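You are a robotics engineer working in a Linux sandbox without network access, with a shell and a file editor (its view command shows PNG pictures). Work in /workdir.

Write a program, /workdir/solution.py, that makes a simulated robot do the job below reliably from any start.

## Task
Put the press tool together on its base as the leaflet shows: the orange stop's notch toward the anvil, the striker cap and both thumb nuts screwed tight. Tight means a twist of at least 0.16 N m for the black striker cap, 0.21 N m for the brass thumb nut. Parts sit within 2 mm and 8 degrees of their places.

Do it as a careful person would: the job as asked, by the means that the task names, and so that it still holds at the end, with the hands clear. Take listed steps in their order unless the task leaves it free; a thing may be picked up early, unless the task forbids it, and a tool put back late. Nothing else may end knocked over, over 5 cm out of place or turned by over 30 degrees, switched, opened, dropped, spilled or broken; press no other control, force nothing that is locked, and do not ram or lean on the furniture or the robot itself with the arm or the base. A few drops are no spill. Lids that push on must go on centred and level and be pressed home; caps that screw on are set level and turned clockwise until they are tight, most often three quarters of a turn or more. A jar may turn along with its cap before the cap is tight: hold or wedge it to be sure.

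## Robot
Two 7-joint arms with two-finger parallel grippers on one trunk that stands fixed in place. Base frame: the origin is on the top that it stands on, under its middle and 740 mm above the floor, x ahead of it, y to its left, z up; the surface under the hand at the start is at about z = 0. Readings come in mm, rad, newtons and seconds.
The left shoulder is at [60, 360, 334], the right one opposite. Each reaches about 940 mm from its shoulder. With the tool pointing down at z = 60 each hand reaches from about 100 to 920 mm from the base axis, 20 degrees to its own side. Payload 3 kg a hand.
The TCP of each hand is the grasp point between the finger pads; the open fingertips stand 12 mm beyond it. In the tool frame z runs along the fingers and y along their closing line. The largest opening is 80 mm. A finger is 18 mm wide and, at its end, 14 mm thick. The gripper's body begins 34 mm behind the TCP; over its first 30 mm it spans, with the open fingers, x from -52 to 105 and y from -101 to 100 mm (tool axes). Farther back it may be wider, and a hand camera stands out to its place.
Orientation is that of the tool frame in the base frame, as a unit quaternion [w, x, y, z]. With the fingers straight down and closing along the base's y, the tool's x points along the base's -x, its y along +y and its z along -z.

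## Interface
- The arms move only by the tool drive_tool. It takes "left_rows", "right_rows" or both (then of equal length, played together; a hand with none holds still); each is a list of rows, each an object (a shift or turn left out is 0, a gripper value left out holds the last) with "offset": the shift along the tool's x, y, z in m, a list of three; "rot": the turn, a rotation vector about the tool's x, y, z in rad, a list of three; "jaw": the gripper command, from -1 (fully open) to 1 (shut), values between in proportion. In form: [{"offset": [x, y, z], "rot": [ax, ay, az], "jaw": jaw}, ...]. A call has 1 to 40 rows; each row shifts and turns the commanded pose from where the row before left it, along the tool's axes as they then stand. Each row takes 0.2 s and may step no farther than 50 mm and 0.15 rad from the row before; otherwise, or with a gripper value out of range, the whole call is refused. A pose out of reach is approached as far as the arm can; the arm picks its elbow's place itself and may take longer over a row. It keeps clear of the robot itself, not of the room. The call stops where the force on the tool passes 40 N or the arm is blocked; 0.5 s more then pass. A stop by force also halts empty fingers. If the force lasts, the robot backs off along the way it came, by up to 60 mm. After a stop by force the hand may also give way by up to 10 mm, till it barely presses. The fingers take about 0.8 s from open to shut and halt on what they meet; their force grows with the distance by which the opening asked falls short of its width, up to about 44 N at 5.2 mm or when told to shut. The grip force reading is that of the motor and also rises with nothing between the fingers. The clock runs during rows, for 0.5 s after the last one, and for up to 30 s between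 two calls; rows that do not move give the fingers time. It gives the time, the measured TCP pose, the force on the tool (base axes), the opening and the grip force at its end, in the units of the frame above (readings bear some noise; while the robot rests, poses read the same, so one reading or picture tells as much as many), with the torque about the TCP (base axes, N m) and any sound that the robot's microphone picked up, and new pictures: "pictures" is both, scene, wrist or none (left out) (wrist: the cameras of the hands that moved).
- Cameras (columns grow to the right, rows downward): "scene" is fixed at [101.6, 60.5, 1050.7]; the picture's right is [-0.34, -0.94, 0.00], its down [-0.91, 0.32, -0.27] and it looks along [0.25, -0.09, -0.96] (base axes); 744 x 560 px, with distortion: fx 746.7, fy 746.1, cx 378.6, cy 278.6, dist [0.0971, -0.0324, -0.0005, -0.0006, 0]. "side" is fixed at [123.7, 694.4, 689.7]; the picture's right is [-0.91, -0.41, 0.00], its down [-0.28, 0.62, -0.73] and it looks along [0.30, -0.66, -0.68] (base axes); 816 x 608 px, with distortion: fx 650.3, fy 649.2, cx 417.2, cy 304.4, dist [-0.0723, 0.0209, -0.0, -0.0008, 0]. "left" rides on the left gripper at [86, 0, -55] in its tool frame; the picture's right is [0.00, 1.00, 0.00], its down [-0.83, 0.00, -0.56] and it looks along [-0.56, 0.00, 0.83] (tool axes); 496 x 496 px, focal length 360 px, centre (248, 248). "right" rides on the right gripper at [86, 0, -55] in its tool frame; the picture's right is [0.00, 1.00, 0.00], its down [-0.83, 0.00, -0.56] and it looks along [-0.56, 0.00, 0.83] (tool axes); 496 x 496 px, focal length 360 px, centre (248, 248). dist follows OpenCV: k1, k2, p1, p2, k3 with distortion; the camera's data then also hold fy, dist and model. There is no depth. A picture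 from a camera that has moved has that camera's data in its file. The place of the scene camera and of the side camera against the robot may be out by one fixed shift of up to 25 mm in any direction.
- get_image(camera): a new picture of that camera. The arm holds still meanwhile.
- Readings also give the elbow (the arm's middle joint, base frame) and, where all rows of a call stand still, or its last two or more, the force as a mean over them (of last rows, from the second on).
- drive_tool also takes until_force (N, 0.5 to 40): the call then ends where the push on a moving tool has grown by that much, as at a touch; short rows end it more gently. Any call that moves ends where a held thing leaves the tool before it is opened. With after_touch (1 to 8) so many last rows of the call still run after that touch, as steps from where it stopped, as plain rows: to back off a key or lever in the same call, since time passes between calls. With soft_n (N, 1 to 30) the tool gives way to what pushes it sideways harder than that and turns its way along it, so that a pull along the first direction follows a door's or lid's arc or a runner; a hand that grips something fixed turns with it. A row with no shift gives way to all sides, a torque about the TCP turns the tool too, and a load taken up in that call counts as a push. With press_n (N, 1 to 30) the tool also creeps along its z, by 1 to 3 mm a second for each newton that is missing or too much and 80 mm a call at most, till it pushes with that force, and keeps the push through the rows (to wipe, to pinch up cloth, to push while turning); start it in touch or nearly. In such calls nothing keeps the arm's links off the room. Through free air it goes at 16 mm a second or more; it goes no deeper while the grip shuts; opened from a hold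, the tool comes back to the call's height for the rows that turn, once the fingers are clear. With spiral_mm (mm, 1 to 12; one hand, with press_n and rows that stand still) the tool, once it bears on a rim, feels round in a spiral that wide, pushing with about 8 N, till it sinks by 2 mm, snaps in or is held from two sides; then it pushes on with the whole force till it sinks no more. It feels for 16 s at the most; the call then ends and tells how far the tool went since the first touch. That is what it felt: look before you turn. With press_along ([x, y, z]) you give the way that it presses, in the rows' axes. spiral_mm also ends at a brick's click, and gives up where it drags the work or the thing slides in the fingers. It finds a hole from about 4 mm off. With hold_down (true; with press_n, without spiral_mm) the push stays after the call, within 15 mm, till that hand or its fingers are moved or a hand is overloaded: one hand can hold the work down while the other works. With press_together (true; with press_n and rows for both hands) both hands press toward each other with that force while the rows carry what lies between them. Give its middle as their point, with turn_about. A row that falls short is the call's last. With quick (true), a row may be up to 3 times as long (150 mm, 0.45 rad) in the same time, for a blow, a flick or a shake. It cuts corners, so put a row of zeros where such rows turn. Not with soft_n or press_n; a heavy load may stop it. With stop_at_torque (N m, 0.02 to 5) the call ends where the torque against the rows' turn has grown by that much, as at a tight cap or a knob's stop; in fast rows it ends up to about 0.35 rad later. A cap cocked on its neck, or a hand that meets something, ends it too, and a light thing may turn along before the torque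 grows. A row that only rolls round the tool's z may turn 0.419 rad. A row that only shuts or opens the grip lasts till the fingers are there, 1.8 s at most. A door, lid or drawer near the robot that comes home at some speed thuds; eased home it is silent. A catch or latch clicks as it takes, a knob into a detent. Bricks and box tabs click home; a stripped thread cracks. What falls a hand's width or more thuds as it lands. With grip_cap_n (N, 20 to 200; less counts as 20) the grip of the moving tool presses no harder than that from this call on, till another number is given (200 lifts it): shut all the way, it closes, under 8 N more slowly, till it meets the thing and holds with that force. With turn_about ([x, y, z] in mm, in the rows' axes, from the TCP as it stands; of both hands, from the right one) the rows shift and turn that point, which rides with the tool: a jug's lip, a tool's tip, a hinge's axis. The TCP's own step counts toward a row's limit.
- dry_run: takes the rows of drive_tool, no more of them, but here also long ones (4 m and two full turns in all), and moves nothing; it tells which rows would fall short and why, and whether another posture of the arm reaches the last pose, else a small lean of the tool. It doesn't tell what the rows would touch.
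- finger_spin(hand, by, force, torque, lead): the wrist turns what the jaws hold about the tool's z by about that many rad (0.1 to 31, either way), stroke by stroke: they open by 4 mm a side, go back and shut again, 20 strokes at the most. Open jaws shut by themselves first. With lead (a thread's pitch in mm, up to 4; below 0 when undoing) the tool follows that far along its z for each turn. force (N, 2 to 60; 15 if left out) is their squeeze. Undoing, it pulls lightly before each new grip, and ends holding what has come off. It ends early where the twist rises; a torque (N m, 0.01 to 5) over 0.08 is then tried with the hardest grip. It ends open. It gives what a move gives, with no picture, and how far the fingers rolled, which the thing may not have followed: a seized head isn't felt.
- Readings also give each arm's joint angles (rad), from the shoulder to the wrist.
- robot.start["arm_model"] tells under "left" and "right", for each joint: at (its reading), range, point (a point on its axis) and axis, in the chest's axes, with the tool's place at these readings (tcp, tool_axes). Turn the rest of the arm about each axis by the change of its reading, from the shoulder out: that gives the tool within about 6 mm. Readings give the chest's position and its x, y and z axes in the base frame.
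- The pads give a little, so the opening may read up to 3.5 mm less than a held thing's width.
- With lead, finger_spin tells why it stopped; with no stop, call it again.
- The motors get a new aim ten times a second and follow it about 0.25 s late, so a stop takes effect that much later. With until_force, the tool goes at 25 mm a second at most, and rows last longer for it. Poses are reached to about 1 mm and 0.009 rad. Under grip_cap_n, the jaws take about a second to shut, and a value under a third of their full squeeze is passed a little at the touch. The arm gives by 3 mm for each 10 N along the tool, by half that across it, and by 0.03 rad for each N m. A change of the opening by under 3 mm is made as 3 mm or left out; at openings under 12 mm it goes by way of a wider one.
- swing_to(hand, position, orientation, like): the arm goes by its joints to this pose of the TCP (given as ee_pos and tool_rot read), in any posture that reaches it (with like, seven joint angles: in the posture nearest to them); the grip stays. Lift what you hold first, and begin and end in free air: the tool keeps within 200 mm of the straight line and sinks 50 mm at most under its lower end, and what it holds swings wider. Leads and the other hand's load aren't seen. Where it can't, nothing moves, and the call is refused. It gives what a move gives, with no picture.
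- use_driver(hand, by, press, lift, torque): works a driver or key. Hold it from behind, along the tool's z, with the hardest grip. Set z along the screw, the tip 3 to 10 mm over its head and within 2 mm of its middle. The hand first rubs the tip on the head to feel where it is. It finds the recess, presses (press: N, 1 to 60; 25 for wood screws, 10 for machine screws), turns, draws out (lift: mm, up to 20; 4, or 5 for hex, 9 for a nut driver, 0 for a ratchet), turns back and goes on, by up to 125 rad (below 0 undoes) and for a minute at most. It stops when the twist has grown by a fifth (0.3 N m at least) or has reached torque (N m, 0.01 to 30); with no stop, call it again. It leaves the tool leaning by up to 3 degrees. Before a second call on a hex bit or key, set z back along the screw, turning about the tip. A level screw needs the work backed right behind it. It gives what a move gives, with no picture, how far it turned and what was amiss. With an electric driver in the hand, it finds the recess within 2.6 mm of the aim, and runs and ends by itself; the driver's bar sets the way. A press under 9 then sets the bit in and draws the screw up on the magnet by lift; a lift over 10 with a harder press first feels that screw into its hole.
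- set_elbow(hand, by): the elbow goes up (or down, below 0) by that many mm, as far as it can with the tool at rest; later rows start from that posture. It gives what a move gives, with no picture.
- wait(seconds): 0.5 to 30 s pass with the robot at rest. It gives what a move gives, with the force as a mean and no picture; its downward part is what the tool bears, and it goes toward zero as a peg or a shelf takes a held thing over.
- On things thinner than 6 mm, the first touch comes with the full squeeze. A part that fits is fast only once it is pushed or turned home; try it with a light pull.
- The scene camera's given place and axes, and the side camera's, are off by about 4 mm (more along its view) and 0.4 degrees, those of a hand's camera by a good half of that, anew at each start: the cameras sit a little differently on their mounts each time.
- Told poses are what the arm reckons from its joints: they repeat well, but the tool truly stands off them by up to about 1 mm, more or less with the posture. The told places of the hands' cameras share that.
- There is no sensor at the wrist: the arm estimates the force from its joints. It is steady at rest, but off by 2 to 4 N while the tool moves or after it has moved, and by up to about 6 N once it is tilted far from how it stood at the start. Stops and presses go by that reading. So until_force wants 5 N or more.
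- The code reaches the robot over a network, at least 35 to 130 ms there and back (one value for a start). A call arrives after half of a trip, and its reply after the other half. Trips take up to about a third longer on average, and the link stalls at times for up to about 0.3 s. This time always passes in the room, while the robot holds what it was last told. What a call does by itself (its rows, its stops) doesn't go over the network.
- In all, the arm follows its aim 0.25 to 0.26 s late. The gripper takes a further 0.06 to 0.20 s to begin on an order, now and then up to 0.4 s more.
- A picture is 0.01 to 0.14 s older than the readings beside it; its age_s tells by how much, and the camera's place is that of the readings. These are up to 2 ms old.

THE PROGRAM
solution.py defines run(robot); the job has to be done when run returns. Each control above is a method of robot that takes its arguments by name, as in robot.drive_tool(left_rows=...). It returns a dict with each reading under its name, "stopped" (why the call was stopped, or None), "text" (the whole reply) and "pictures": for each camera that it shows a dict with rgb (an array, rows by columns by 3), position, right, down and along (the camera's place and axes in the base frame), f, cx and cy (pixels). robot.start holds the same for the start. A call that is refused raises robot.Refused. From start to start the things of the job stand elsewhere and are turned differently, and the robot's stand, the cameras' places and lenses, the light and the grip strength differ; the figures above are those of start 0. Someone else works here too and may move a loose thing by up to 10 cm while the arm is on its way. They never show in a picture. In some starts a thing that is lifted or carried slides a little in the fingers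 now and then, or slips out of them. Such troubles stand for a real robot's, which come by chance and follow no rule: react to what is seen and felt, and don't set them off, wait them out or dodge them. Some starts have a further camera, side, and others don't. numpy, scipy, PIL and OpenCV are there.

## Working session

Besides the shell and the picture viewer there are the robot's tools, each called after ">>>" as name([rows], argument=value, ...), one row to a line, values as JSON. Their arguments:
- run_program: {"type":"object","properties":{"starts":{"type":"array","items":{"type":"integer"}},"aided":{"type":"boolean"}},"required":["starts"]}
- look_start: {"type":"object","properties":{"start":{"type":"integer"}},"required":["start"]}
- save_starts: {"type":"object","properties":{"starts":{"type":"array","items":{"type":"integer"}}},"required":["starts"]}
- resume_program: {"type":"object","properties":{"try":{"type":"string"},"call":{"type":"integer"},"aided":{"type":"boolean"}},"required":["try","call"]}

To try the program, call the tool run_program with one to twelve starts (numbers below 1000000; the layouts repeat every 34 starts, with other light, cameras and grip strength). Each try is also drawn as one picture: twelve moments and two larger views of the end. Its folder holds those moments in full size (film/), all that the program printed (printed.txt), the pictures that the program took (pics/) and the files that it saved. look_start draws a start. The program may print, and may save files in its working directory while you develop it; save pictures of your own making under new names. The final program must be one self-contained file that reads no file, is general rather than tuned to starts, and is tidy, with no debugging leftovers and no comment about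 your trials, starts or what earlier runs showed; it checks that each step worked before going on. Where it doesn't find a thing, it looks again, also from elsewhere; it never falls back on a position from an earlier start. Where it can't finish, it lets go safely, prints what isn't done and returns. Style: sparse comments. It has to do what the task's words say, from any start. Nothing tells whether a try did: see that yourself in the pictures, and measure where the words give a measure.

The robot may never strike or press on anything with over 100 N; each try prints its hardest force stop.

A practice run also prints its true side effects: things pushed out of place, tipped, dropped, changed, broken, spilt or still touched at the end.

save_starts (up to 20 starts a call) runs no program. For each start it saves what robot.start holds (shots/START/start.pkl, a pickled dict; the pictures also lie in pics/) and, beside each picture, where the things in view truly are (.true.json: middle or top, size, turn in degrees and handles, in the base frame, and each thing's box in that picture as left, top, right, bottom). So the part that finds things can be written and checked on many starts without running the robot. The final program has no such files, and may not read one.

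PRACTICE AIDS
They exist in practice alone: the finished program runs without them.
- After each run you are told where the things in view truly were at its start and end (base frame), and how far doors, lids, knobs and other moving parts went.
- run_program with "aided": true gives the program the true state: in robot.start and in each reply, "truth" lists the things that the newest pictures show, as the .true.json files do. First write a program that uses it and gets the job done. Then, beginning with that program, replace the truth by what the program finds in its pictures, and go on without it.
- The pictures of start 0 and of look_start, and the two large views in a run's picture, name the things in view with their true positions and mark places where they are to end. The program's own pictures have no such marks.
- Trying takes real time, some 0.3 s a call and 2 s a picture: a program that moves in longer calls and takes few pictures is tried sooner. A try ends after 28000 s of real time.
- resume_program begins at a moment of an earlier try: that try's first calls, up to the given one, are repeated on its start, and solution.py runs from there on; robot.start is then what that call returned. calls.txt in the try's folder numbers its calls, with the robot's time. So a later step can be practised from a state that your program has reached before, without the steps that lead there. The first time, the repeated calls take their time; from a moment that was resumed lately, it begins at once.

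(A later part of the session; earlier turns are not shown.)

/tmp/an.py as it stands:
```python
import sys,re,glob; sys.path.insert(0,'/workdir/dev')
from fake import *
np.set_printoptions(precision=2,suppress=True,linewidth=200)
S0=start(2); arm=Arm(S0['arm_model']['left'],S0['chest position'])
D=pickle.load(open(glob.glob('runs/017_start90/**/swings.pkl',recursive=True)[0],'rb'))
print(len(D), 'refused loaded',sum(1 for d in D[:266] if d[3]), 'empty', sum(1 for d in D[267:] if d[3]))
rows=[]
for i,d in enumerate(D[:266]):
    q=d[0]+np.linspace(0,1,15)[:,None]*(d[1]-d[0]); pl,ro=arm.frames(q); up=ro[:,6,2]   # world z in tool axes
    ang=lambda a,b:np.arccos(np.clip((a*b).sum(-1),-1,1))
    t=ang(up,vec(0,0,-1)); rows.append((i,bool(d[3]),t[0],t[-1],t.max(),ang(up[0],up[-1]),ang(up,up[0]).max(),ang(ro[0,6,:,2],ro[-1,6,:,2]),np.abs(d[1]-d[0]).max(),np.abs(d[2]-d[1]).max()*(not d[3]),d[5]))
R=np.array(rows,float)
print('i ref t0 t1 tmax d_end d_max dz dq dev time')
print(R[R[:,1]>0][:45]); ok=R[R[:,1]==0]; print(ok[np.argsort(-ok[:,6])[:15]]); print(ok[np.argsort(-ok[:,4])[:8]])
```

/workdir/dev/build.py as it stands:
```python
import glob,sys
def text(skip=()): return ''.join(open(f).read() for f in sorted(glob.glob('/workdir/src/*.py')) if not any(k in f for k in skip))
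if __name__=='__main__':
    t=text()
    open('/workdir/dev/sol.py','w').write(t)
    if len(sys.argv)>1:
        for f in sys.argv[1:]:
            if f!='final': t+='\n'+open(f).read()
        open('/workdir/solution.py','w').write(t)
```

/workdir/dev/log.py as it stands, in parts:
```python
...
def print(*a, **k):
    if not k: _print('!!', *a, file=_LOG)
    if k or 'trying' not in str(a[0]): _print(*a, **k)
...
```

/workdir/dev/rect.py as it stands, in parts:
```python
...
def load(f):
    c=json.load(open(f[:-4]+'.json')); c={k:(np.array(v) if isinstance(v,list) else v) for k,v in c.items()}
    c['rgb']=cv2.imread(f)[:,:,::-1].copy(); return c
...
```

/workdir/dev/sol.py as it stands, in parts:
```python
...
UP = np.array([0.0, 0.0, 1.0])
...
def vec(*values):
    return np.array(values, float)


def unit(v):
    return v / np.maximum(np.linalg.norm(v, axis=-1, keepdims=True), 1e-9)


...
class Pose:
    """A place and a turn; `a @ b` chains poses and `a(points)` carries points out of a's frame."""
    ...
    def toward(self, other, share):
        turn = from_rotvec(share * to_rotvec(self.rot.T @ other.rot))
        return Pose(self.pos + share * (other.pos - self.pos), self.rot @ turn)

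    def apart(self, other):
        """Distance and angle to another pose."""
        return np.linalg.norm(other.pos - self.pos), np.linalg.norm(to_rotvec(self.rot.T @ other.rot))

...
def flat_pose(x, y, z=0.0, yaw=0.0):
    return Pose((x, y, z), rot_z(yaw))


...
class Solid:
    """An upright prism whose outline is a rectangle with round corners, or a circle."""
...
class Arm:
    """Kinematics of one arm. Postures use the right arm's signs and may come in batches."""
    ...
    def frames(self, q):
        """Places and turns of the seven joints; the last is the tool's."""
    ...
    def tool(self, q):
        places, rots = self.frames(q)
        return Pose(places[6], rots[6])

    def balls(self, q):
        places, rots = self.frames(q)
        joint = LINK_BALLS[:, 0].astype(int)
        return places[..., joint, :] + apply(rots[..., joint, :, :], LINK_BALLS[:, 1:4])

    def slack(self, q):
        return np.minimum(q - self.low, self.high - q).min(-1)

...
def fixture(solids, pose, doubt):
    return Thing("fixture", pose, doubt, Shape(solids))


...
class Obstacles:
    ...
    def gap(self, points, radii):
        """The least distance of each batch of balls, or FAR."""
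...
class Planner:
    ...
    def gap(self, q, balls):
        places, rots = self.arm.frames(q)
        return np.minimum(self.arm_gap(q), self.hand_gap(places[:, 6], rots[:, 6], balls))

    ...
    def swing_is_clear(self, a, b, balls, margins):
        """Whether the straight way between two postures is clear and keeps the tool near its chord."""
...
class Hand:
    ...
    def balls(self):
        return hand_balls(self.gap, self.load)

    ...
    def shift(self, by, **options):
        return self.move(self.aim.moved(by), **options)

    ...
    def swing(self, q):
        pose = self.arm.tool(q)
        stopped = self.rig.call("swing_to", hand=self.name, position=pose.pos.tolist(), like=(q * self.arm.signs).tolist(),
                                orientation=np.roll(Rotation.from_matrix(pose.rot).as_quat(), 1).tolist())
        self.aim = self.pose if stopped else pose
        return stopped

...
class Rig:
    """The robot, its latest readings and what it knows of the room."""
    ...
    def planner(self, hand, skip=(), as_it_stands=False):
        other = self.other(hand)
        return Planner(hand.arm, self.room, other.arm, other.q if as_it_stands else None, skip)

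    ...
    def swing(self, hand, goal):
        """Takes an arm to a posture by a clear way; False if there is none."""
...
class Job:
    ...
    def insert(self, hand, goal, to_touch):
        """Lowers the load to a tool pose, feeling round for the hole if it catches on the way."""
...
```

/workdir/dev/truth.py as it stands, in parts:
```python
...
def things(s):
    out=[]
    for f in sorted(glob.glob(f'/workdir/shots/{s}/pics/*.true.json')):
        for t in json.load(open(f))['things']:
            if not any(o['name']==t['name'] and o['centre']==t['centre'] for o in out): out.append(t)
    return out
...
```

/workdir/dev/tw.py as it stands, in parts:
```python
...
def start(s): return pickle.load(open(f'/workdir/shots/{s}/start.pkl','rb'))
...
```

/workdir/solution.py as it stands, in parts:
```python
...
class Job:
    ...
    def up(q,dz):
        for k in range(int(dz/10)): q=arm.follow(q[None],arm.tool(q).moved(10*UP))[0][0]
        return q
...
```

>>> resume_program(try="015_start90", call=42, aided=true)

```text
start 90: the program ran to its end; ended at 146 s after 31 calls; force stops 0; side effects: die anvil is still touched; picture: runs/019_start90/film.png
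truly, at the start (base frame, mm): press tool base middle [201.0, 104.0, 61.0], turned -180.0 degrees; brass anvil middle [202.0, -109.0, 11.0], turned 82.0 degrees; steel dowel middle [447.0, -251.0, 23.0], turned -65.0 degrees; steel dowel middle [464.0, -287.0, 23.0], turned -65.0 degrees; orange back stop middle [158.0, 261.0, 6.0], turned -109.0 degrees; black stop collar middle [347.0, -117.0, 13.0], turned -45.0 degrees; blue die spring middle [207.0, -221.0, 16.0], turned 172.0 degrees; black stop collar middle [439.0, 13.0, 13.0], turned -89.0 degrees; blue die spring middle [197.0, -59.0, 16.0], turned -168.0 degrees; silver stripper plate middle [298.0, 300.0, 18.0], turned -84.0 degrees; red top plate middle [417.0, 367.0, 17.0], turned -179.0 degrees; steel punch middle [69.0, -113.0, 34.0], turned 51.0 degrees; black striker cap middle [357.0, 72.0, 16.0], turned -81.0 degrees; brass thumb nut middle [384.0, -42.0, 8.0], turned -84.0 degrees; brass thumb nut middle [315.0, -26.0, 8.0], turned -65.0 degrees; press tool leaflet middle [598.0, 66.0, 133.0], turned -90.0 degrees
truly, at the end (base frame, mm): press tool base middle [201.0, 104.0, 61.0], turned -180.0 degrees; brass anvil middle [225.0, -98.0, 272.0], turned 160.0 degrees; steel dowel middle [447.0, -251.0, 23.0], turned -65.0 degrees; steel dowel middle [464.0, -287.0, 23.0], turned -65.0 degrees; orange back stop middle [158.0, 261.0, 6.0], turned -109.0 degrees; black stop collar middle [347.0, -117.0, 13.0], turned -45.0 degrees; blue die spring middle [207.0, -221.0, 16.0], turned 172.0 degrees; black stop collar middle [439.0, 13.0, 13.0], turned -89.0 degrees; blue die spring middle [197.0, -59.0, 16.0], turned -168.0 degrees; silver stripper plate middle [298.0, 300.0, 18.0], turned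 -84.0 degrees; red top plate middle [417.0, 367.0, 17.0], turned -179.0 degrees; steel punch middle [69.0, -113.0, 34.0], turned 51.0 degrees; black striker cap middle [357.0, 72.0, 16.0], turned -81.0 degrees; brass thumb nut middle [384.0, -42.0, 8.0], turned -84.0 degrees; brass thumb nut middle [315.0, -26.0, 8.0], turned -65.0 degrees; wooden pin block middle [466.0, -292.0, 10.0], turned -65.0 degrees
None
start [-1.09  0.15 -0.22  2.57 -0.88  0.12 -0.49] [226.1 -98.  135.6] tilt 0.36648031672079195
goal [-0.69  0.27 -0.72  2.44 -1.81 -0.23 -0.36] [236. -75. 134.] tilt 0.43 REFUSED 29.4
part 0.2 [-1.01  0.18 -0.32  2.55 -1.06  0.05 -0.46] [ 235. -102.  137.] tilt 0.42 ('ok', np.float64(0.04)) 29.4
part 0.4 [-0.93  0.2  -0.42  2.52 -1.25 -0.02 -0.44] [ 241. -101.  138.] tilt 0.45 ('ok', np.float64(0.03)) 29.4
part 0.6 [-0.85  0.22 -0.52  2.49 -1.44 -0.09 -0.41] [244. -96. 137.] tilt 0.46 ('ok', np.float64(0.03)) 29.4
part 0.8 [-0.77  0.25 -0.62  2.47 -1.62 -0.16 -0.39] [243. -87. 135.] tilt 0.46 REFUSED 29.4
up 20 [-0.4   0.32 -1.02  2.38 -1.98 -0.33 -0.13] [236. -75. 154.] tilt 0.43 REFUSED 29.4
up 50 [-0.18  0.34 -1.24  2.33 -2.14 -0.43  0.07] [235. -75. 185.] tilt 0.43 REFUSED 29.4
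up 100 [ 0.06  0.38 -1.5   2.25 -2.29 -0.56  0.25] [235. -74. 236.] tilt 0.43 REFUSED 29.4
up 150 [ 0.21  0.42 -1.68  2.18 -2.36 -0.69  0.35] [235. -74. 287.] tilt 0.43 ('ok', np.float64(1.56)) 29.4
other posture [-1.02  0.19 -0.38  2.55 -1.45 -0.13 -0.78] [236. -75. 134.] tilt 0.43 ('ok', np.float64(0.08)) 29.4
other posture [-0.79  0.19 -0.6   2.62 -1.12 -0.17 -1.08] [236. -75. 134.] tilt 0.43 ('ok', np.float64(0.03)) 29.4
other posture [-0.78  0.16 -0.52  2.72 -0.56 -0.18 -1.58] [236. -75. 134.] tilt 0.43 ('ok', np.float64(0.17)) 29.4
from 50 None
both up 50 [-0.18  0.34 -1.24  2.33 -2.14 -0.43  0.07] [235. -75. 185.] tilt 0.43 REFUSED 29.4
goal low [-0.69  0.27 -0.72  2.44 -1.81 -0.23 -0.36] [236. -75. 134.] tilt 0.43 REFUSED 29.4
from 100 None
both up 100 [ 0.06  0.38 -1.5   2.25 -2.29 -0.56  0.25] [235. -74. 236.] tilt 0.43 REFUSED 29.4
goal low [-0.69  0.27 -0.72  2.44 -1.81 -0.23 -0.36] [236. -75. 134.] tilt 0.43 REFUSED 29.4
from 150 None
both up 150 [ 0.21  0.42 -1.68  2.18 -2.36 -0.69  0.35] [235. -74. 287.] tilt 0.43 ('ok', np.float64(1.55)) 29.4
goal low [-0.69  0.27 -0.72  2.44 -1.81 -0.23 -0.36] [236. -75. 134.] tilt 0.43 REFUSED 29.4
```

```bash
cd /workdir; cat >> /tmp/an.py <<'E'
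print('----')
for i,d in enumerate(D[:266]):
    a,b=abs(d[0][4]),abs(d[1][4])
    if (a-1.57)*(b-1.57)<0 or d[3]: print(i,d[0],d[1],'REF' if d[3] else '%.2f'%np.abs(d[2]-d[1]).max(),'t %.1f'%d[5],R[i,2:8])
E
python3 /tmp/an.py | sed -n '/----/,$p' | head -60
```

```text
----
22 [ 0.06 -0.26  0.39  2.73  1.52 -0.05  0.32] [-0.03 -0.2   0.24  2.65  1.64 -0.13  0.38] 0.03 t 1.1 [0.67 0.71 0.71 0.11 0.11 0.19]
23 [-0.06 -0.2   0.27  2.64  1.66 -0.13  0.36] [ 0.06 -0.18  0.33  2.67  1.52 -0.18  0.45] 0.08 t 1.9 [0.71 0.69 0.71 0.08 0.08 0.06]
24 [ 0.02 -0.17  0.36  2.65  1.6  -0.17  0.37] [-0.07 -0.31  0.51  2.68  1.41  0.26  0.36] 0.02 t 1.4 [0.69 0.68 0.69 0.12 0.12 0.4 ]
54 [ 0.81 -0.08  0.92  2.36  0.16  0.36 -1.72] [ 0.6  -0.08  0.81  2.65 -0.3  -0.19 -1.21] REF t 0.0 [0.47 0.72 0.72 0.25 0.25 0.3 ]
58 [ 0.93 -0.13  0.72  2.29  0.41  0.27 -1.46] [ 1.19  0.    1.08  2.56  1.07 -0.19 -1.97] REF t 0.0 [0.7  0.69 0.72 0.02 0.04 0.19]
78 [ 0.56 -0.07  1.33  2.59 -0.02 -0.12 -0.89] [ 0.48 -0.26  1.43  2.41 -0.58  0.3  -1.7 ] REF t 0.0 [0.69 0.66 0.69 1.07 1.07 0.35]
241 [ 0.8   0.07  0.88  2.51 -1.01 -0.17  1.42] [ 0.63 -0.1   0.67  2.67 -0.46 -0.16  2.04] REF t 0.0 [0.71 0.69 0.71 0.57 0.57 0.4 ]
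```

```bash
cd /workdir; cat > dev/swingtest.py <<'E'

import pickle
np.set_printoptions(precision=2,suppress=True,linewidth=200)
def run(robot):
    S0=pickle.load(open('/workdir/shots/2/start.pkl','rb'))
    robot.start.setdefault('arm_model',S0['arm_model'])
    rig=Rig(robot); hand,other=rig.hands; arm=hand.arm; rng=np.random.default_rng(5); out=[]
    hand.shift(200*UP)
    rig.room.things.append(fixture([Solid(600,900,1,0,140)],flat_pose(800,0),0.))
    rig.room.back_wall=500; rig.room.right_wall=-250
    P=rig.planner(hand,as_it_stands=True); balls=hand.balls(); n=0
    def go(q,depth):
        q0=hand.q; st=hand.swing(q); out.append((q0,q,hand.q,st,depth,hand.gap))
        if st and st.startswith('refused') and depth<4:
            return go((q0+q)/2,depth+1) and go(q,depth+1)
        return not st
    res=[]
    while n<70 and hand.gap>10:
        q0=hand.q; flip=abs(q0[4])<1.57
        q=q0+rng.normal(0,.5,7)*(.6,.3,.8,.3,0,0,.8)
        side=np.sign(q0[4]) if not flip else rng.choice([-1,1])
        q[4]=side*(rng.uniform(1.9,2.75) if flip else rng.uniform(0,1.0)); q[5]=rng.uniform(-.5,0) if flip else rng.uniform(0,.8)
        if arm.slack(q)<.05 or q[3]<1.2: continue
        T=arm.tool(q)
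        if T.rot[2,2]>-.85 or not 190<T.pos[2]<330 or abs(q[2])>1.3 or q[3]>2.8: continue
        m=P.gap(np.array([q0,q]),balls)
        if m[1]<12 or not P.swing_is_clear(q0,q,balls,m): continue
        k=len(out); ok=go(q,0); n+=1; res.append((ok,len(out)-k,max(o[4] for o in out[k:])))
        pickle.dump(out,open('swings.pkl','wb'))
    print(res)
E
python3 dev/build.py dev/swingtest.py
```

```text
(no output)
```

>>> resume_program(try="015_start90", call=42, aided=true)

```text
start 90: the program ran to its end; ended at 209 s after 95 calls; force stops 0; side effects: none; picture: runs/020_start90/film.png
truly, at the start (base frame, mm): press tool base middle [201.0, 104.0, 61.0], turned -180.0 degrees; brass anvil middle [202.0, -109.0, 11.0], turned 82.0 degrees; steel dowel middle [447.0, -251.0, 23.0], turned -65.0 degrees; steel dowel middle [464.0, -287.0, 23.0], turned -65.0 degrees; orange back stop middle [158.0, 261.0, 6.0], turned -109.0 degrees; black stop collar middle [347.0, -117.0, 13.0], turned -45.0 degrees; blue die spring middle [207.0, -221.0, 16.0], turned 172.0 degrees; black stop collar middle [439.0, 13.0, 13.0], turned -89.0 degrees; blue die spring middle [197.0, -59.0, 16.0], turned -168.0 degrees; silver stripper plate middle [298.0, 300.0, 18.0], turned -84.0 degrees; red top plate middle [417.0, 367.0, 17.0], turned -179.0 degrees; steel punch middle [69.0, -113.0, 34.0], turned 51.0 degrees; black striker cap middle [357.0, 72.0, 16.0], turned -81.0 degrees; brass thumb nut middle [384.0, -42.0, 8.0], turned -84.0 degrees; brass thumb nut middle [315.0, -26.0, 8.0], turned -65.0 degrees; press tool leaflet middle [598.0, 66.0, 133.0], turned -90.0 degrees
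truly, at the end (base frame, mm): press tool base middle [201.0, 104.0, 61.0], turned -180.0 degrees; brass anvil middle [328.0, -240.0, 11.0], turned 108.0 degrees; steel dowel middle [447.0, -251.0, 23.0], turned -65.0 degrees; steel dowel middle [464.0, -287.0, 23.0], turned -65.0 degrees; orange back stop middle [158.0, 261.0, 6.0], turned -109.0 degrees; black stop collar middle [347.0, -117.0, 13.0], turned -45.0 degrees; blue die spring middle [207.0, -221.0, 16.0], turned 172.0 degrees; black stop collar middle [439.0, 13.0, 13.0], turned -89.0 degrees; blue die spring middle [197.0, -59.0, 16.0], turned -168.0 degrees; silver stripper plate middle [298.0, 300.0, 18.0], turned -84.0 degrees; red top plate middle [417.0, 367.0, 17.0], turned -179.0 degrees; steel punch middle [69.0, -113.0, 34.0], turned 51.0 degrees; black striker cap middle [357.0, 72.0, 16.0], turned -81.0 degrees; brass thumb nut middle [384.0, -42.0, 8.0], turned -84.0 degrees; brass thumb nut middle [315.0, -26.0, 8.0], turned -65.0 degrees; wooden pin block middle [466.0, -292.0, 10.0], turned -65.0 degrees
[(True, 9, 3), (True, 7, 2), (True, 5, 2), (True, 5, 2), (True, 9, 3), (True, 7, 3), (True, 5, 2), (True, 5, 2), (True, 7, 3), (True, 5, 2), (True, 5, 2), (True, 5, 2), (True, 5, 2), (True, 5, 2), (True, 5, 2), (False, 5, 2)]
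```

```bash
cd /workdir; cat > /tmp/an.py <<'E'
import sys,re,glob; sys.path.insert(0,'/workdir/dev')
from fake import *
np.set_printoptions(precision=2,suppress=True,linewidth=200)
S0=start(2); arm=Arm(S0['arm_model']['left'],S0['chest position'])
D=pickle.load(open(glob.glob('runs/020_start90/**/swings.pkl',recursive=True)[0],'rb'))+[d[:4]+(9,) for d in pickle.load(open(glob.glob('runs/017_start90/**/swings.pkl',recursive=True)[0],'rb'))[:266]]
rows=[]
for i,d in enumerate(D):
    s=np.linspace(0,1,21)[:,None]
    q=d[0]+s*(d[1]-d[0]); pl,ro=arm.frames(q); up=ro[:,6,2]
    ang=lambda a,b:np.arccos(np.clip((a*b).sum(-1),-1,1))
    t=ang(up,vec(0,0,-1)); a,b=arm.tool(d[0]),arm.tool(d[1])
    dev=ang(up,unit(up[0]+s*(up[-1]-up[0]))).max()
    sl=max(a.toward(b,x).apart(Pose(p,r))[1] for x,p,r in zip(s[:,0],pl[:,6],ro[:,6]))
    ch=max(a.toward(b,x).apart(Pose(p,r))[0] for x,p,r in zip(s[:,0],pl[:,6],ro[:,6]))
    rows.append((i,bool(d[3]),d[4],t[0],t[-1],t.max()-max(t[0],t[-1]),dev,sl,ch,np.abs(d[1]-d[0]).max(),d[0][4],d[1][4],d[0][5],d[1][5],ang(up,up[0]).max()-ang(up[0],up[-1])))
R=np.array(rows,float)
print('i ref depth t0 t1 over dev slerp chord dq q5a q5b q6a q6b')
X=R[R[:,1]>0]; print(X[np.argsort(X[:,6])][:25]); ok=R[R[:,1]==0]; print(ok[np.argsort(-ok[:,6])[:22]])
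E
python3 /tmp/an.py
```

```text
i ref depth t0 t1 over dev slerp chord dq q5a q5b q6a q6b
[[  6.     1.     2.     0.79   0.41   0.     0.04   0.03  11.75   0.67   2.04   2.72  -0.14  -0.49   0.  ]
 [335.     1.     9.     0.71   0.69   0.     0.04   0.05  17.99   0.62  -1.01  -0.46  -0.17  -0.16   0.  ]
 [ 38.     1.     2.     0.69   0.72   0.02   0.05   0.02  10.79   0.69  -2.02  -1.34  -0.23  -0.02   0.  ]
 [ 18.     1.     1.     0.67   0.51   0.     0.05   0.05  23.66   0.92   1.29   2.21  -0.19  -0.45   0.  ]
 [ 80.     1.     1.     0.51   0.61   0.01   0.05   0.04  19.38   0.78   1.93   1.15  -0.43   0.06   0.  ]
 [  3.     1.     2.     0.84   0.79   0.02   0.05   0.04  12.5    0.68   1.35   2.03   0.22  -0.14   0.  ]
 [148.     1.     9.     0.47   0.72   0.     0.05   0.06  20.15   0.55   0.16  -0.3    0.36  -0.19   0.  ]
 [ 29.     1.     2.     0.7    0.72   0.03   0.05   0.03  11.35   0.76  -0.99  -1.75   0.04  -0.2    0.  ]
 [152.     1.     9.     0.7    0.69   0.03   0.06   0.06  33.59   0.66   0.41   1.07   0.27  -0.19   0.02]
 [ 32.     1.     2.     0.72   0.46   0.     0.06   0.04  16.     0.88  -1.62  -2.51  -0.2   -0.44   0.  ]
 [ 22.     1.     1.     0.5    0.62   0.01   0.06   0.06  31.75   0.87   2.19   1.33  -0.46   0.03   0.02]
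 [ 76.     1.     1.     0.59   0.51   0.01   0.06   0.03  16.53   0.8    1.1    1.9   -0.13  -0.44   0.  ]
 [ 48.     1.     1.     0.52   0.74   0.     0.07   0.05  19.63   0.64  -2.19  -1.54  -0.41  -0.     0.  ]
 [ 70.     1.     1.     0.46   0.6    0.     0.08   0.04  16.13   0.93   2.31   1.38  -0.38  -0.09   0.  ]
 [ 44.     1.     1.     0.62   0.52   0.03   0.08   0.04  29.56   1.03  -1.16  -2.19  -0.01  -0.41   0.  ]
 [ 66.     1.     1.     0.69   0.46   0.     0.08   0.06  25.17   1.1    1.23   2.33   0.08  -0.37   0.  ]
 [ 55.     1.     2.     0.81   0.68   0.     0.09   0.02  13.39   0.92   0.87   1.79  -0.01  -0.2    0.  ]
 [ 86.     1.     1.     0.72   0.51   0.     0.09   0.06  20.56   1.07   1.43   2.5    0.15  -0.24   0.  ]
 [ 10.     1.     1.     0.41   0.72   0.     0.09   0.06  23.89   1.1    2.71   1.62  -0.49  -0.2    0.  ]
 [ 93.     1.     1.     0.62   0.46   0.     0.1    0.04  16.25   1.13   1.32   0.19  -0.07   0.07   0.  ]
 [ 13.     1.     1.     0.71   0.52   0.01   0.1    0.05  23.69   1.19   1.71   0.52  -0.2    0.08   0.  ]
 [ 90.     1.     1.     0.51   0.62   0.     0.11   0.05  15.53   1.12   2.43   1.31  -0.25  -0.09   0.  ]
 [ 36.     1.     1.     0.46   0.72   0.01   0.16   0.07  33.93   1.17  -2.5   -1.34  -0.44  -0.02   0.  ]
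 [ 60.     1.     1.     0.37   0.77   0.     0.16   0.07  37.31   1.27   2.72   1.46  -0.39   0.08   0.  ]
 [ 16.     1.     0.     0.52   0.51   0.15   0.17   0.15  72.87   1.68   0.53   2.21   0.08  -0.45   0.09]]
[[239.     0.     9.     0.7    0.54   0.     0.39   0.11  30.2    1.27  -0.86   0.41   0.17   0.62   0.  ]
 [ 53.     0.     1.     0.52   0.81   0.     0.35   0.11  38.24   1.8   -0.89   0.91   0.41   0.     0.  ]
 [  1.     0.     1.     0.     0.84   0.     0.17   0.14  46.79   1.37  -0.02   1.35   0.92   0.22   0.  ]
 [ 27.     0.     1.     0.27   0.7    0.     0.17   0.08  34.67   1.48   0.46  -1.02   0.52   0.04   0.  ]
 [ 63.     0.     1.     0.77   0.39   0.     0.16   0.07  31.64   1.28   1.47   0.19   0.09   0.56   0.  ]
 [208.     0.     9.     0.65   0.68   0.     0.16   0.04  14.33   0.97  -1.03  -0.46   0.45   0.22   0.  ]
 [237.     0.     9.     0.63   0.65   0.     0.15   0.04  16.29   0.95  -0.15  -0.64   0.17   0.69   0.  ]
 [ 41.     0.     1.     0.72   0.24   0.     0.15   0.06  29.6    1.15  -1.32  -0.17  -0.02   0.4    0.  ]
 [ 94.     0.     9.     0.     0.67   0.     0.13   0.16  95.14   1.23  -0.02   1.21   0.92   0.06   0.  ]
 [ 85.     0.     1.     0.36   0.72   0.     0.09   0.06  21.95   1.07   0.37   1.44   0.56   0.16   0.  ]
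 [ 43.     0.     1.     0.23   0.62   0.     0.08   0.05  24.54   1.02  -0.15  -1.17   0.4   -0.     0.  ]
 [ 58.     0.     2.     0.68   0.37   0.     0.08   0.02  17.98   0.98   1.73   2.71  -0.2   -0.4    0.  ]
 [ 73.     0.     1.     0.6    0.36   0.     0.07   0.03  15.25   0.93   1.39   0.46  -0.09   0.2    0.  ]
 [ 65.     0.     1.     0.39   0.69   0.     0.07   0.05  23.37   1.07   0.2    1.26   0.55   0.09   0.  ]
 [283.     0.     9.     0.46   0.61   0.     0.07   0.08  29.5    0.87   0.24  -0.63   0.54   0.13   0.  ]
 [ 51.     0.     1.     0.74   0.52   0.     0.07   0.06  19.71   0.63  -1.53  -0.9   -0.01   0.41   0.  ]
 [355.     0.     9.     0.45   0.71   0.     0.07   0.06  19.01   0.8   -0.66  -0.41   0.8    0.     0.  ]
 [153.     0.     9.     0.7    0.46   0.     0.07   0.07  32.18   0.67   0.41  -0.26   0.27   0.62   0.  ]
 [147.     0.     9.     0.64   0.47   0.     0.06   0.01   7.98   0.54   0.69   0.16   0.11   0.36   0.  ]
 [ 75.     0.     1.     0.36   0.59   0.     0.06   0.02  13.68   0.7    0.49   1.2    0.21  -0.12   0.  ]
 [ 25.     0.     1.     0.62   0.27   0.     0.06   0.06  28.89   0.87   1.33   0.46   0.03   0.52   0.  ]
 [ 83.     0.     1.     0.61   0.36   0.     0.06   0.04  19.87   0.79   1.16   0.36   0.06   0.56   0.  ]]
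```

```bash
cd /workdir; awk '/> deliver .* seat:cap/{f=1} f{print} /seat:nut/{if(f)exit}' runs/015_start91/log.txt | cut -c1-200 | head -90
```

```text
> deliver left seat:cap
  #278 t399.9 swing l [219.5 -74.8 159.7] F [ 0.5 -0.2 -3.2] Tz 0.03 gap 35.8 24.7   
  #279 t401.2 swing l [343.4  90.1 153.9] F [-2.1 -0.5 -3.2] Tz 0.12 gap 35.8 25.1   
  #280 pic left
< HELD cap true-grasp [ 0.2 -0.3 -0.1] tilt 0 seen-true [0.1 0.3 0.3] tilt 1 sh 0.57
< find_load -> True 0.0s
< find_base -> True <base [344.2  88.9  60.8] tilt 0 s0.28 sh0.90 n96 t0.67 c0.03 err [ 0.2  0.9 -0.2] true tilt 0> 0.1s
  #281 t402.4 drive l [344.8  88.6 140.6] F [-0.3  0.8 -1.6] Tz 0.15 gap 35.8 24.5   
  #282 pic left
< HELD cap true-grasp [ 0.1  0.4 -0.4] tilt 1 seen-true [ 0.3 -0.4  0.5] tilt 0 sh 0.59
< find_load -> True 0.0s
  #283 t404.1 drive l [344.2  88.5 125.9] F [-3.2  0.6  0.2] Tz 0.23 gap 35.8 25.6 {'until_force': 10} the force on the tool changed by as much as was asked; the c 
< insert -> True 0.0s
  #284 t405.1 drive l [344.3  88.5 125.9] F [-0.8  1.7  0.4] Tz 0.24 gap 45.6 0.0   
  #285 t406.2 drive l [343.9  89.4 154.4] F [-0.3 -0.7 -2. ] Tz 0.02 gap 45.6 0.1   
  #286 pic left
< find_base -> True <base [342.8  88.4  60.8] tilt 0 s0.34 sh0.92 n115 t0.63 c0.06 err [-1.2  0.4 -0.2] true tilt 0> 0.2s
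< height_over_seat -> 3.83 <cap [343.3  88.7 124.8] tilt 0 s0.69 sh0.69 n99 t0.78 c0.30 err [-0.7 -0.3 -0.2] true tilt 0> <cap [343.3  88.7 124.8] tilt 0 s0.69 sh0.69 n99 t0.78 c0.30 err [-0.7 -0.3 -0
> tighten seat:cap
  #287 t408.5 drive l [343.9  89.2 154.5] F [-0.2 -0.7 -2.1] Tz 0.05 gap 45.6 0.1   
  #288 t410.6 swing l [343.2  87.8 170.6] F [-0.9 -0.4 -2. ] Tz 0.05 gap 45.6 0.0   
  #289 pic left
< find_base -> True <base [342.9  88.3  60.8] tilt 0 s0.44 sh0.94 n144 t0.71 c0.04 err [-1.1  0.3 -0.2] true tilt 0> 0.2s
  #290 t412.0 drive l [343.1  88.3 144.1] F [-0.9  0.5 -0.8] Tz 0.07 gap 45.6 0.0   
  #291 t413.2 drive l [342.8  88.6 125.9] F [-0.3  0.2 -0.7] Tz -0.08 gap 45.6 0.1 {'until_force': 12}  
  #292 t414.7 drive l [342.8  88.5 126. ] F [-0.5 -0.4 -0.8] Tz -0.04 gap 37.5 24.9   
  #293 t416.6 drive l [342.9  88.7 125.7] F [-1.  -0.1 -0.5] Tz 0.07 gap 37.5 25.1 {'stop_at_torque': 0.25} the torque grew by the amount asked; the commanded pose is n 
  #294 t417.6 drive l [342.9  88.8 125.6] F [-0.9 -0.2 -0.6] Tz 0.04 gap 45.5 0.1   
  #295 t418.9 drive l [342.7  88.6 125.5] F [-1.   1.  -2.1] Tz -0.04 gap 45.5 0.0   
  #296 t419.6 drive l [342.7  88.6 125.5] F [-0.3  0.  -2.3] Tz -0.13 gap 45.5 0.0   
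  #297 t421.1 drive l [342.8  88.5 125.5] F [-0.3  0.  -2.1] Tz -0.15 gap 35.8 25.4   
  #298 t421.9 drive l [342.8  88.5 125.5] F [-1.6 -0.5 -1.5] Tz 0.05 gap 35.8 24.8   
  #299 t422.6 drive l [342.8  88.6 125.5] F [-1.2  0.2 -1.6] Tz 0.13 gap 35.8 25.0   
  #300 t423.4 drive l [342.8  88.6 125.5] F [-0.2  0.3 -0.9] Tz 0.2 gap 35.8 24.7   
< bears -> True 0.0s
  #301 t424.3 drive l [342.8  88.6 125.4] F [-0.2  0.3 -1. ] Tz 0.16 gap 45.6 0.1   
  #302 t425.3 drive l [342.8  88.6 171.2] F [-1.2 -1.1 -2.2] Tz 0.14 gap 45.6 0.1   
  #303 pic left
< find_base -> True <base [343.1  88.4  60.8] tilt 0 s0.44 sh0.92 n143 t0.70 c0.01 err [-0.9  0.4 -0.2] true tilt 0> 0.1s
< height_over_seat -> 2.83 <cap [343.5  88.6 123.8] tilt 0 s0.78 sh0.78 n102 t0.83 c0.26 err [-0.5 -0.4 -1.2] true tilt 0> <cap [343.3  88.5 124.2] tilt 0 s0.77 sh0.77 n101 t0.82 c0.26 err [-0.7 -0.5 
< direct_pick -> [leg(right 2.3 gap 54) grip(32 2.4 askew 0.0) leg(right 1.1 gap 40)] 3.3s
> pick <nut [ 177.9 -332.8    8. ] tilt 0 s0.91 sh0.91 n222 t0.96 c0.00 err [-1.1  0.2  0. ] true tilt 0> leg(right 2.3 gap 54) grip(32 2.4 askew 0.0) leg(right 1.1 gap 40)
  #304 t430.8 drive r [ 528.6 -360.   625.3] F [ 2.1  0.  -0.6] Tz -0.03 gap 53.6 0.2   
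  #305 t433.9 swing l [528.2 360.  625.5] F [-0.2 -0.5 -1.3] Tz 0.25 gap 45.6 0.0   
  #306 t436.4 swing r [ 208.6 -324.6   65.9] F [ 1.   0.5 -0.2] Tz -0.01 gap 53.6 0.0   
  #307 pic right
< find_part -> True <nut [ 178.6 -332.9    8. ] tilt 0 s0.80 sh0.80 n70 t0.91 c0.00 err [-0.4  0.1  0. ] true tilt 0> 0.0s
  #308 t437.7 drive r [ 182.4 -331.3   45.2] F [0.8 0.8 2.9] Tz 0.03 gap 53.6 0.1   
  #309 t439.2 drive r [ 182.9 -331.7   20.4] F [-0.6  1.5  2.4] Tz 0.08 gap 53.6 0.1 {'until_force': 12}  
  #310 pic right
< find_part -> True <nut [ 178.4 -332.9    8. ] tilt 0 s0.62 sh0.62 n68 t0.89 c0.02 err [-0.6  0.1  0. ] true tilt 0> 0.0s
  #311 t440.1 drive r [ 182.8 -331.8   20.5] F [-0.6  1.4  2.2] Tz 0.1 gap 53.6 0.2   
  #312 t441.3 drive r [ 181.9 -331.6   20.5] F [0.9 2.6 2.4] Tz 0.08 gap 31.4 24.9   
  #313 t442.4 drive r [ 209.1 -324.    65.6] F [ 0.3 -0.7 -0.3] Tz -0.16 gap 31.4 24.5   
> deliver right seat:nut
```

```bash
cd /workdir; for s in 75 76 81 82 90 91 70 99; do echo == $s; grep -E "> tighten|< bears|height_over_seat" runs/015_start$s/log.txt | grep -E "tighten|bears|<cap|<nut|<punch|<plate" | cut -c1-130 | uniq | head -16; done
```

```text
== 75
< height_over_seat -> -0.42 <plate [341.   58.9  99.6] tilt 0 s0.79 sh0.79 n237 t0.98 c0.35 err [ 1.  -0.1 -0.4] true tilt 0> <pla
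< height_over_seat -> 0.93 <punch [340.   59.1  85.9] tilt 0 s0.62 sh0.73 n60 t0.99 c0.40 err [-0.   0.1 -0.1] true tilt 0> <punch
< height_over_seat -> 3.23 <cap [340.5  59.1 124.2] tilt 0 s0.70 sh0.70 n100 t0.81 c0.27 err [-0.5  0.1 -0.8] true tilt 0> <cap [3
> tighten seat:cap
< bears -> True 0.0s
< height_over_seat -> -0.70 <cap [340.3  59.2 120.3] tilt 0 s0.64 sh0.64 n92 t0.77 c0.21 err [ 0.3  0.2 -0.7] true tilt 0> <cap [3
< height_over_seat -> 9.16 <nut [393.5  30.3 121.1] tilt 0 s0.86 sh0.86 n74 t0.92 c0.28 err [-0.5  0.3  0.1] true tilt 0> <nut [39
> tighten seat:nut
< bears -> False 0.1s
< bears -> True 0.0s
< height_over_seat -> 0.14 <nut [393.3  28.5 112.1] tilt 0 s0.94 sh0.94 n54 t0.83 c0.31 err [ 0.3 -0.5  0.1] true tilt 0> <nut [39
< height_over_seat -> 9.03 <nut [287.8  87.1 121. ] tilt 0 s0.56 sh0.66 n91 t0.65 c0.32 err [-0.2  0.1  0. ] true tilt 0> <nut [28
> tighten seat:nut
< bears -> False 0.1s
< bears -> True 0.1s
< height_over_seat -> -0.52 <nut [287.3  86.4 111.5] tilt 0 s0.85 sh0.85 n54 t0.74 c0.23 err [-0.7  0.4 -0.5] true tilt 0> <nut [2
== 76
< height_over_seat -> -0.04 <plate [208.6 119.4 100. ] tilt 0 s0.84 sh0.84 n237 t0.99 c0.23 err [-0.4  0.4 -0. ] true tilt 0> <pla
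< height_over_seat -> 0.89 <punch [208.5 119.1  85.9] tilt 0 s0.72 sh0.85 n60 t0.83 c0.42 err [-0.5  0.1 -0.1] true tilt 0> <punch
< height_over_seat -> 3.71 <cap [208.8 118.7 124.7] tilt 0 s0.74 sh0.74 n100 t0.81 c0.23 err [-0.2 -0.3 -0.3] true tilt 0> <cap [2
> tighten seat:cap
< bears -> True 0.0s
< height_over_seat -> -1.34 <cap [209.  119.1 119.7] tilt 0 s0.70 sh0.70 n76 t0.83 c0.22 err [-0.   0.1 -1.3] true tilt 0> <cap [2
< height_over_seat -> 9.02 <nut [246.1 165.9 121. ] tilt 0 s0.88 sh0.88 n74 t0.77 c0.26 err [ 0.1 -0.1  0. ] true tilt 0> <nut [24
> tighten seat:nut
< bears -> False 0.1s
< bears -> True 0.0s
< height_over_seat -> -0.24 <nut [246.  166.1 111.8] tilt 0 s0.87 sh0.87 n54 t0.77 c0.29 err [-0.   0.1 -0.2] true tilt 0> <nut [2
< height_over_seat -> 8.82 <nut [171.8  72.1 120.8] tilt 0 s0.91 sh0.91 n74 t0.92 c0.30 err [-0.2  0.1 -0.2] true tilt 0> <nut [17
> tighten seat:nut
< bears -> False 0.1s
< bears -> True 0.0s
< height_over_seat -> -0.35 <nut [171.7  71.8 111.6] tilt 0 s0.85 sh0.85 n54 t0.85 c0.26 err [-0.3 -0.2 -0.4] true tilt 0> <nut [1
== 81
< height_over_seat -> 0.29 <plate [240.8  -3.9 100.3] tilt 0 s0.82 sh0.82 n208 t0.98 c0.26 err [-0.2  0.1  0.3] true tilt 0> <plat
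< height_over_seat -> 0.55 <punch [240.8  -4.7  85.6] tilt 0 s0.62 sh0.75 n59 t1.00 c0.41 err [-0.2 -0.7 -0.4] true tilt 0> <punch
< height_over_seat -> 3.73 <cap [241.4  -4.3 124.7] tilt 0 s0.71 sh0.71 n100 t0.81 c0.20 err [ 0.4  0.7 -0.3] true tilt 0> <cap [2
> tighten seat:cap
< bears -> False 0.1s
< bears -> True 0.0s
< height_over_seat -> -0.90 <cap [241.2  -4.7 120.1] tilt 0 s0.83 sh0.83 n82 t0.75 c0.24 err [ 0.2  0.3 -0.9] true tilt 0> <cap [2
< height_over_seat -> 9.27 <nut [240.2  55.2 121.3] tilt 0 s0.71 sh0.71 n72 t0.85 c0.28 err [ 1.2 -0.8  0.3] true tilt 0> <nut [24
> tighten seat:nut
< bears -> False 0.1s
< bears -> True 0.0s
< height_over_seat -> -0.48 <nut [238.8  55.7 111.5] tilt 0 s0.87 sh0.87 n54 t0.74 c0.23 err [ 0.8 -0.3 -0.5] true tilt 0> <nut [2
< height_over_seat -> 9.17 <nut [241.5 -64.5 121.2] tilt 0 s0.80 sh0.80 n88 t0.94 c0.34 err [-0.5 -0.5  0.2] true tilt 0> <nut [24
> tighten seat:nut
< bears -> True 0.0s
< height_over_seat -> -0.46 <nut [241.4 -65.  111.5] tilt 0 s0.91 sh0.91 n57 t0.76 c0.24 err [-0.6 -1.  -0.5] true tilt 0> <nut [2
== 82
< height_over_seat -> -0.04 <plate [ 384.7 -372.   100. ] tilt 0 s0.80 sh0.80 n236 t0.98 c0.34 err [ 0.7 -0.  -0. ] true tilt 0> <
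< height_over_seat -> 1.82 <punch [ 384.4 -373.3   88.3] tilt 0 s0.80 sh0.80 n65 t0.87 c0.40 err [ 0.4 -0.3  2.3] true tilt 0> <pu
< height_over_seat -> 2.94 <cap [ 384.5 -372.8  124. ] tilt 0 s0.64 sh0.64 n100 t0.76 c0.36 err [ 0.5  0.2 -1. ] true tilt 0> <cap
> tighten seat:cap
< bears -> True 0.0s
< height_over_seat -> -1.49 <cap [ 384.6 -372.3  119.5] tilt 0 s0.71 sh0.71 n75 t0.84 c0.21 err [ 0.6  0.7 -1.5] true tilt 0> <cap
< height_over_seat -> 8.36 <nut [ 324.3 -375.4  120.4] tilt 0 s0.74 sh0.74 n74 t0.84 c0.45 err [ 0.3 -0.4 -0.6] true tilt 0> <nut 
> tighten seat:nut
< bears -> False 0.0s
< bears -> False 0.1s
< bears -> True 0.1s
< height_over_seat -> -0.49 <nut [ 324.4 -374.8  111.5] tilt 0 s0.87 sh0.87 n54 t0.74 c0.23 err [ 0.4  0.2 -0.5] true tilt 0> <nut
< height_over_seat -> 8.57 <nut [ 444.1 -370.4  120.6] tilt 0 s0.73 sh0.73 n74 t0.79 c0.40 err [ 0.1 -0.4 -0.4] true tilt 0> <nut 
> tighten seat:nut
< bears -> False 0.1s
< bears -> True 0.1s
== 90
< height_over_seat -> -0.37 <plate [200.8 103.9  99.6] tilt 0 s0.80 sh0.80 n218 t0.90 c0.14 err [-0.2 -0.1 -0.4] true tilt 0> <pla
< height_over_seat -> 0.89 <punch [200.8 103.   85.9] tilt 0 s0.48 sh0.72 n57 t0.62 c0.40 err [-0.2 -1.  -0.1] true tilt 0> <punch
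< height_over_seat -> 3.38 <cap [201.5 103.5 124.4] tilt 0 s0.61 sh0.61 n100 t0.79 c0.28 err [ 0.5  0.5 -0.6] true tilt 0> <cap [2
> tighten seat:cap
< bears -> False 0.1s
< bears -> True 0.0s
< height_over_seat -> -1.11 <cap [202.1 103.7 119.8] tilt 0 s0.62 sh0.62 n76 t0.79 c0.20 err [ 1.1 -0.3 -1.2] true tilt 0> <cap [2
< height_over_seat -> 8.76 <nut [261.5 103.9 120.8] tilt 0 s0.79 sh0.79 n76 t0.82 c0.22 err [ 0.5 -0.1 -0.2] true tilt 0> <nut [26
> tighten seat:nut
< bears -> False 0.1s
< bears -> True 0.0s
< height_over_seat -> -0.04 <nut [261.7 103.6 112. ] tilt 0 s0.96 sh0.96 n54 t0.81 c0.26 err [ 0.7 -0.4 -0. ] true tilt 0> <nut [2
< height_over_seat -> 8.92 <nut [141.2 103.2 120.9] tilt 0 s0.84 sh0.84 n74 t0.91 c0.29 err [ 0.2 -0.8 -0.1] true tilt 0> <nut [14
> tighten seat:nut
< bears -> False 0.1s
< bears -> True 0.1s
== 91
< height_over_seat -> -0.34 <plate [343.6  89.   99.7] tilt 0 s0.85 sh0.85 n244 t0.96 c0.26 err [-0.4 -0.  -0.3] true tilt 0> <pla
< height_over_seat -> 1.45 <punch [342.8  89.2  86.4] tilt 0 s0.66 sh0.78 n60 t1.00 c0.34 err [-1.2  1.2  0.4] true tilt 0> <punch
< height_over_seat -> 3.83 <cap [343.3  88.7 124.8] tilt 0 s0.69 sh0.69 n99 t0.78 c0.30 err [-0.7 -0.3 -0.2] true tilt 0> <cap [34
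> tighten seat:cap
< bears -> True 0.0s
< height_over_seat -> 2.83 <cap [343.5  88.6 123.8] tilt 0 s0.78 sh0.78 n102 t0.83 c0.26 err [-0.5 -0.4 -1.2] true tilt 0> <cap [3
< height_over_seat -> 6.99 <nut [348.4  28.7 119. ] tilt 0 s0.76 sh0.76 n68 t0.83 c0.36 err [-0.6 -0.3 -2. ] true tilt 0> <nut [34
> tighten seat:nut
< bears -> False 0.1s
< bears -> True 0.1s
< height_over_seat -> -0.17 <nut [348.3  28.8 111.7] tilt 0 s0.85 sh0.85 n54 t0.73 c0.24 err [-0.7  0.8 -0.3] true tilt 0> <nut [3
< height_over_seat -> 8.79 <nut [337.9 148.1 120.8] tilt 0 s0.87 sh0.87 n76 t0.79 c0.28 err [-0.1  0.1 -0.2] true tilt 0> <nut [33
> tighten seat:nut
< bears -> True 0.1s
< height_over_seat -> -0.39 <nut [337.5 148.1 111.6] tilt 0 s0.81 sh0.81 n54 t0.74 c0.31 err [-0.5  0.1 -0.4] true tilt 0> <nut [3
== 70
< height_over_seat -> -0.36 <plate [ 352.  -446.8   99.6] tilt 0 s0.82 sh0.82 n236 t0.98 c0.27 err [ 0.  -0.8 -0.4] true tilt 0> <
< height_over_seat -> 0.17 <punch [ 351.4 -446.7   85.2] tilt 0 s0.55 sh0.71 n59 t0.96 c0.28 err [-0.6 -0.7 -0.8] true tilt 0> <pu
< height_over_seat -> 3.24 <cap [ 351.3 -447.3  124.2] tilt 0 s0.70 sh0.70 n101 t0.83 c0.23 err [-0.7 -1.3 -0.8] true tilt 0> <cap
> tighten seat:cap
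== 99
< height_over_seat -> -0.19 <plate [168.5  64.2  99.8] tilt 0 s0.66 sh0.66 n202 t0.98 c0.24 err [-1.5  0.2 -0.2] true tilt 0> <pla
< height_over_seat -> 0.46 <punch [169.8  64.4  85.5] tilt 0 s0.64 sh0.77 n60 t1.00 c0.40 err [ 0.8  0.4 -0.5] true tilt 0> <punch
< height_over_seat -> 3.46 <cap [169.2  64.3 124.5] tilt 0 s0.68 sh0.68 n100 t0.75 c0.22 err [ 0.2  0.3 -0.5] true tilt 0> <cap [1
> tighten seat:cap
< bears -> False 0.1s
< bears -> True 0.0s
< height_over_seat -> -1.05 <cap [169.9  64.7 119.9] tilt 0 s0.67 sh0.67 n78 t0.82 c0.26 err [-0.1 -0.3 -1.1] true tilt 0> <cap [1
< height_over_seat -> 9.42 <nut [229.7  66.2 121.4] tilt 0 s0.96 sh0.96 n76 t0.89 c0.31 err [0.7 0.2 0.4] true tilt 0> <nut [229.7
> tighten seat:nut
< bears -> False 0.1s
< bears -> True 0.1s
< height_over_seat -> 0.11 <nut [229.7  65.8 112.1] tilt 0 s0.98 sh0.98 n54 t0.84 c0.32 err [ 0.7 -0.2  0.1] true tilt 0> <nut [22
```

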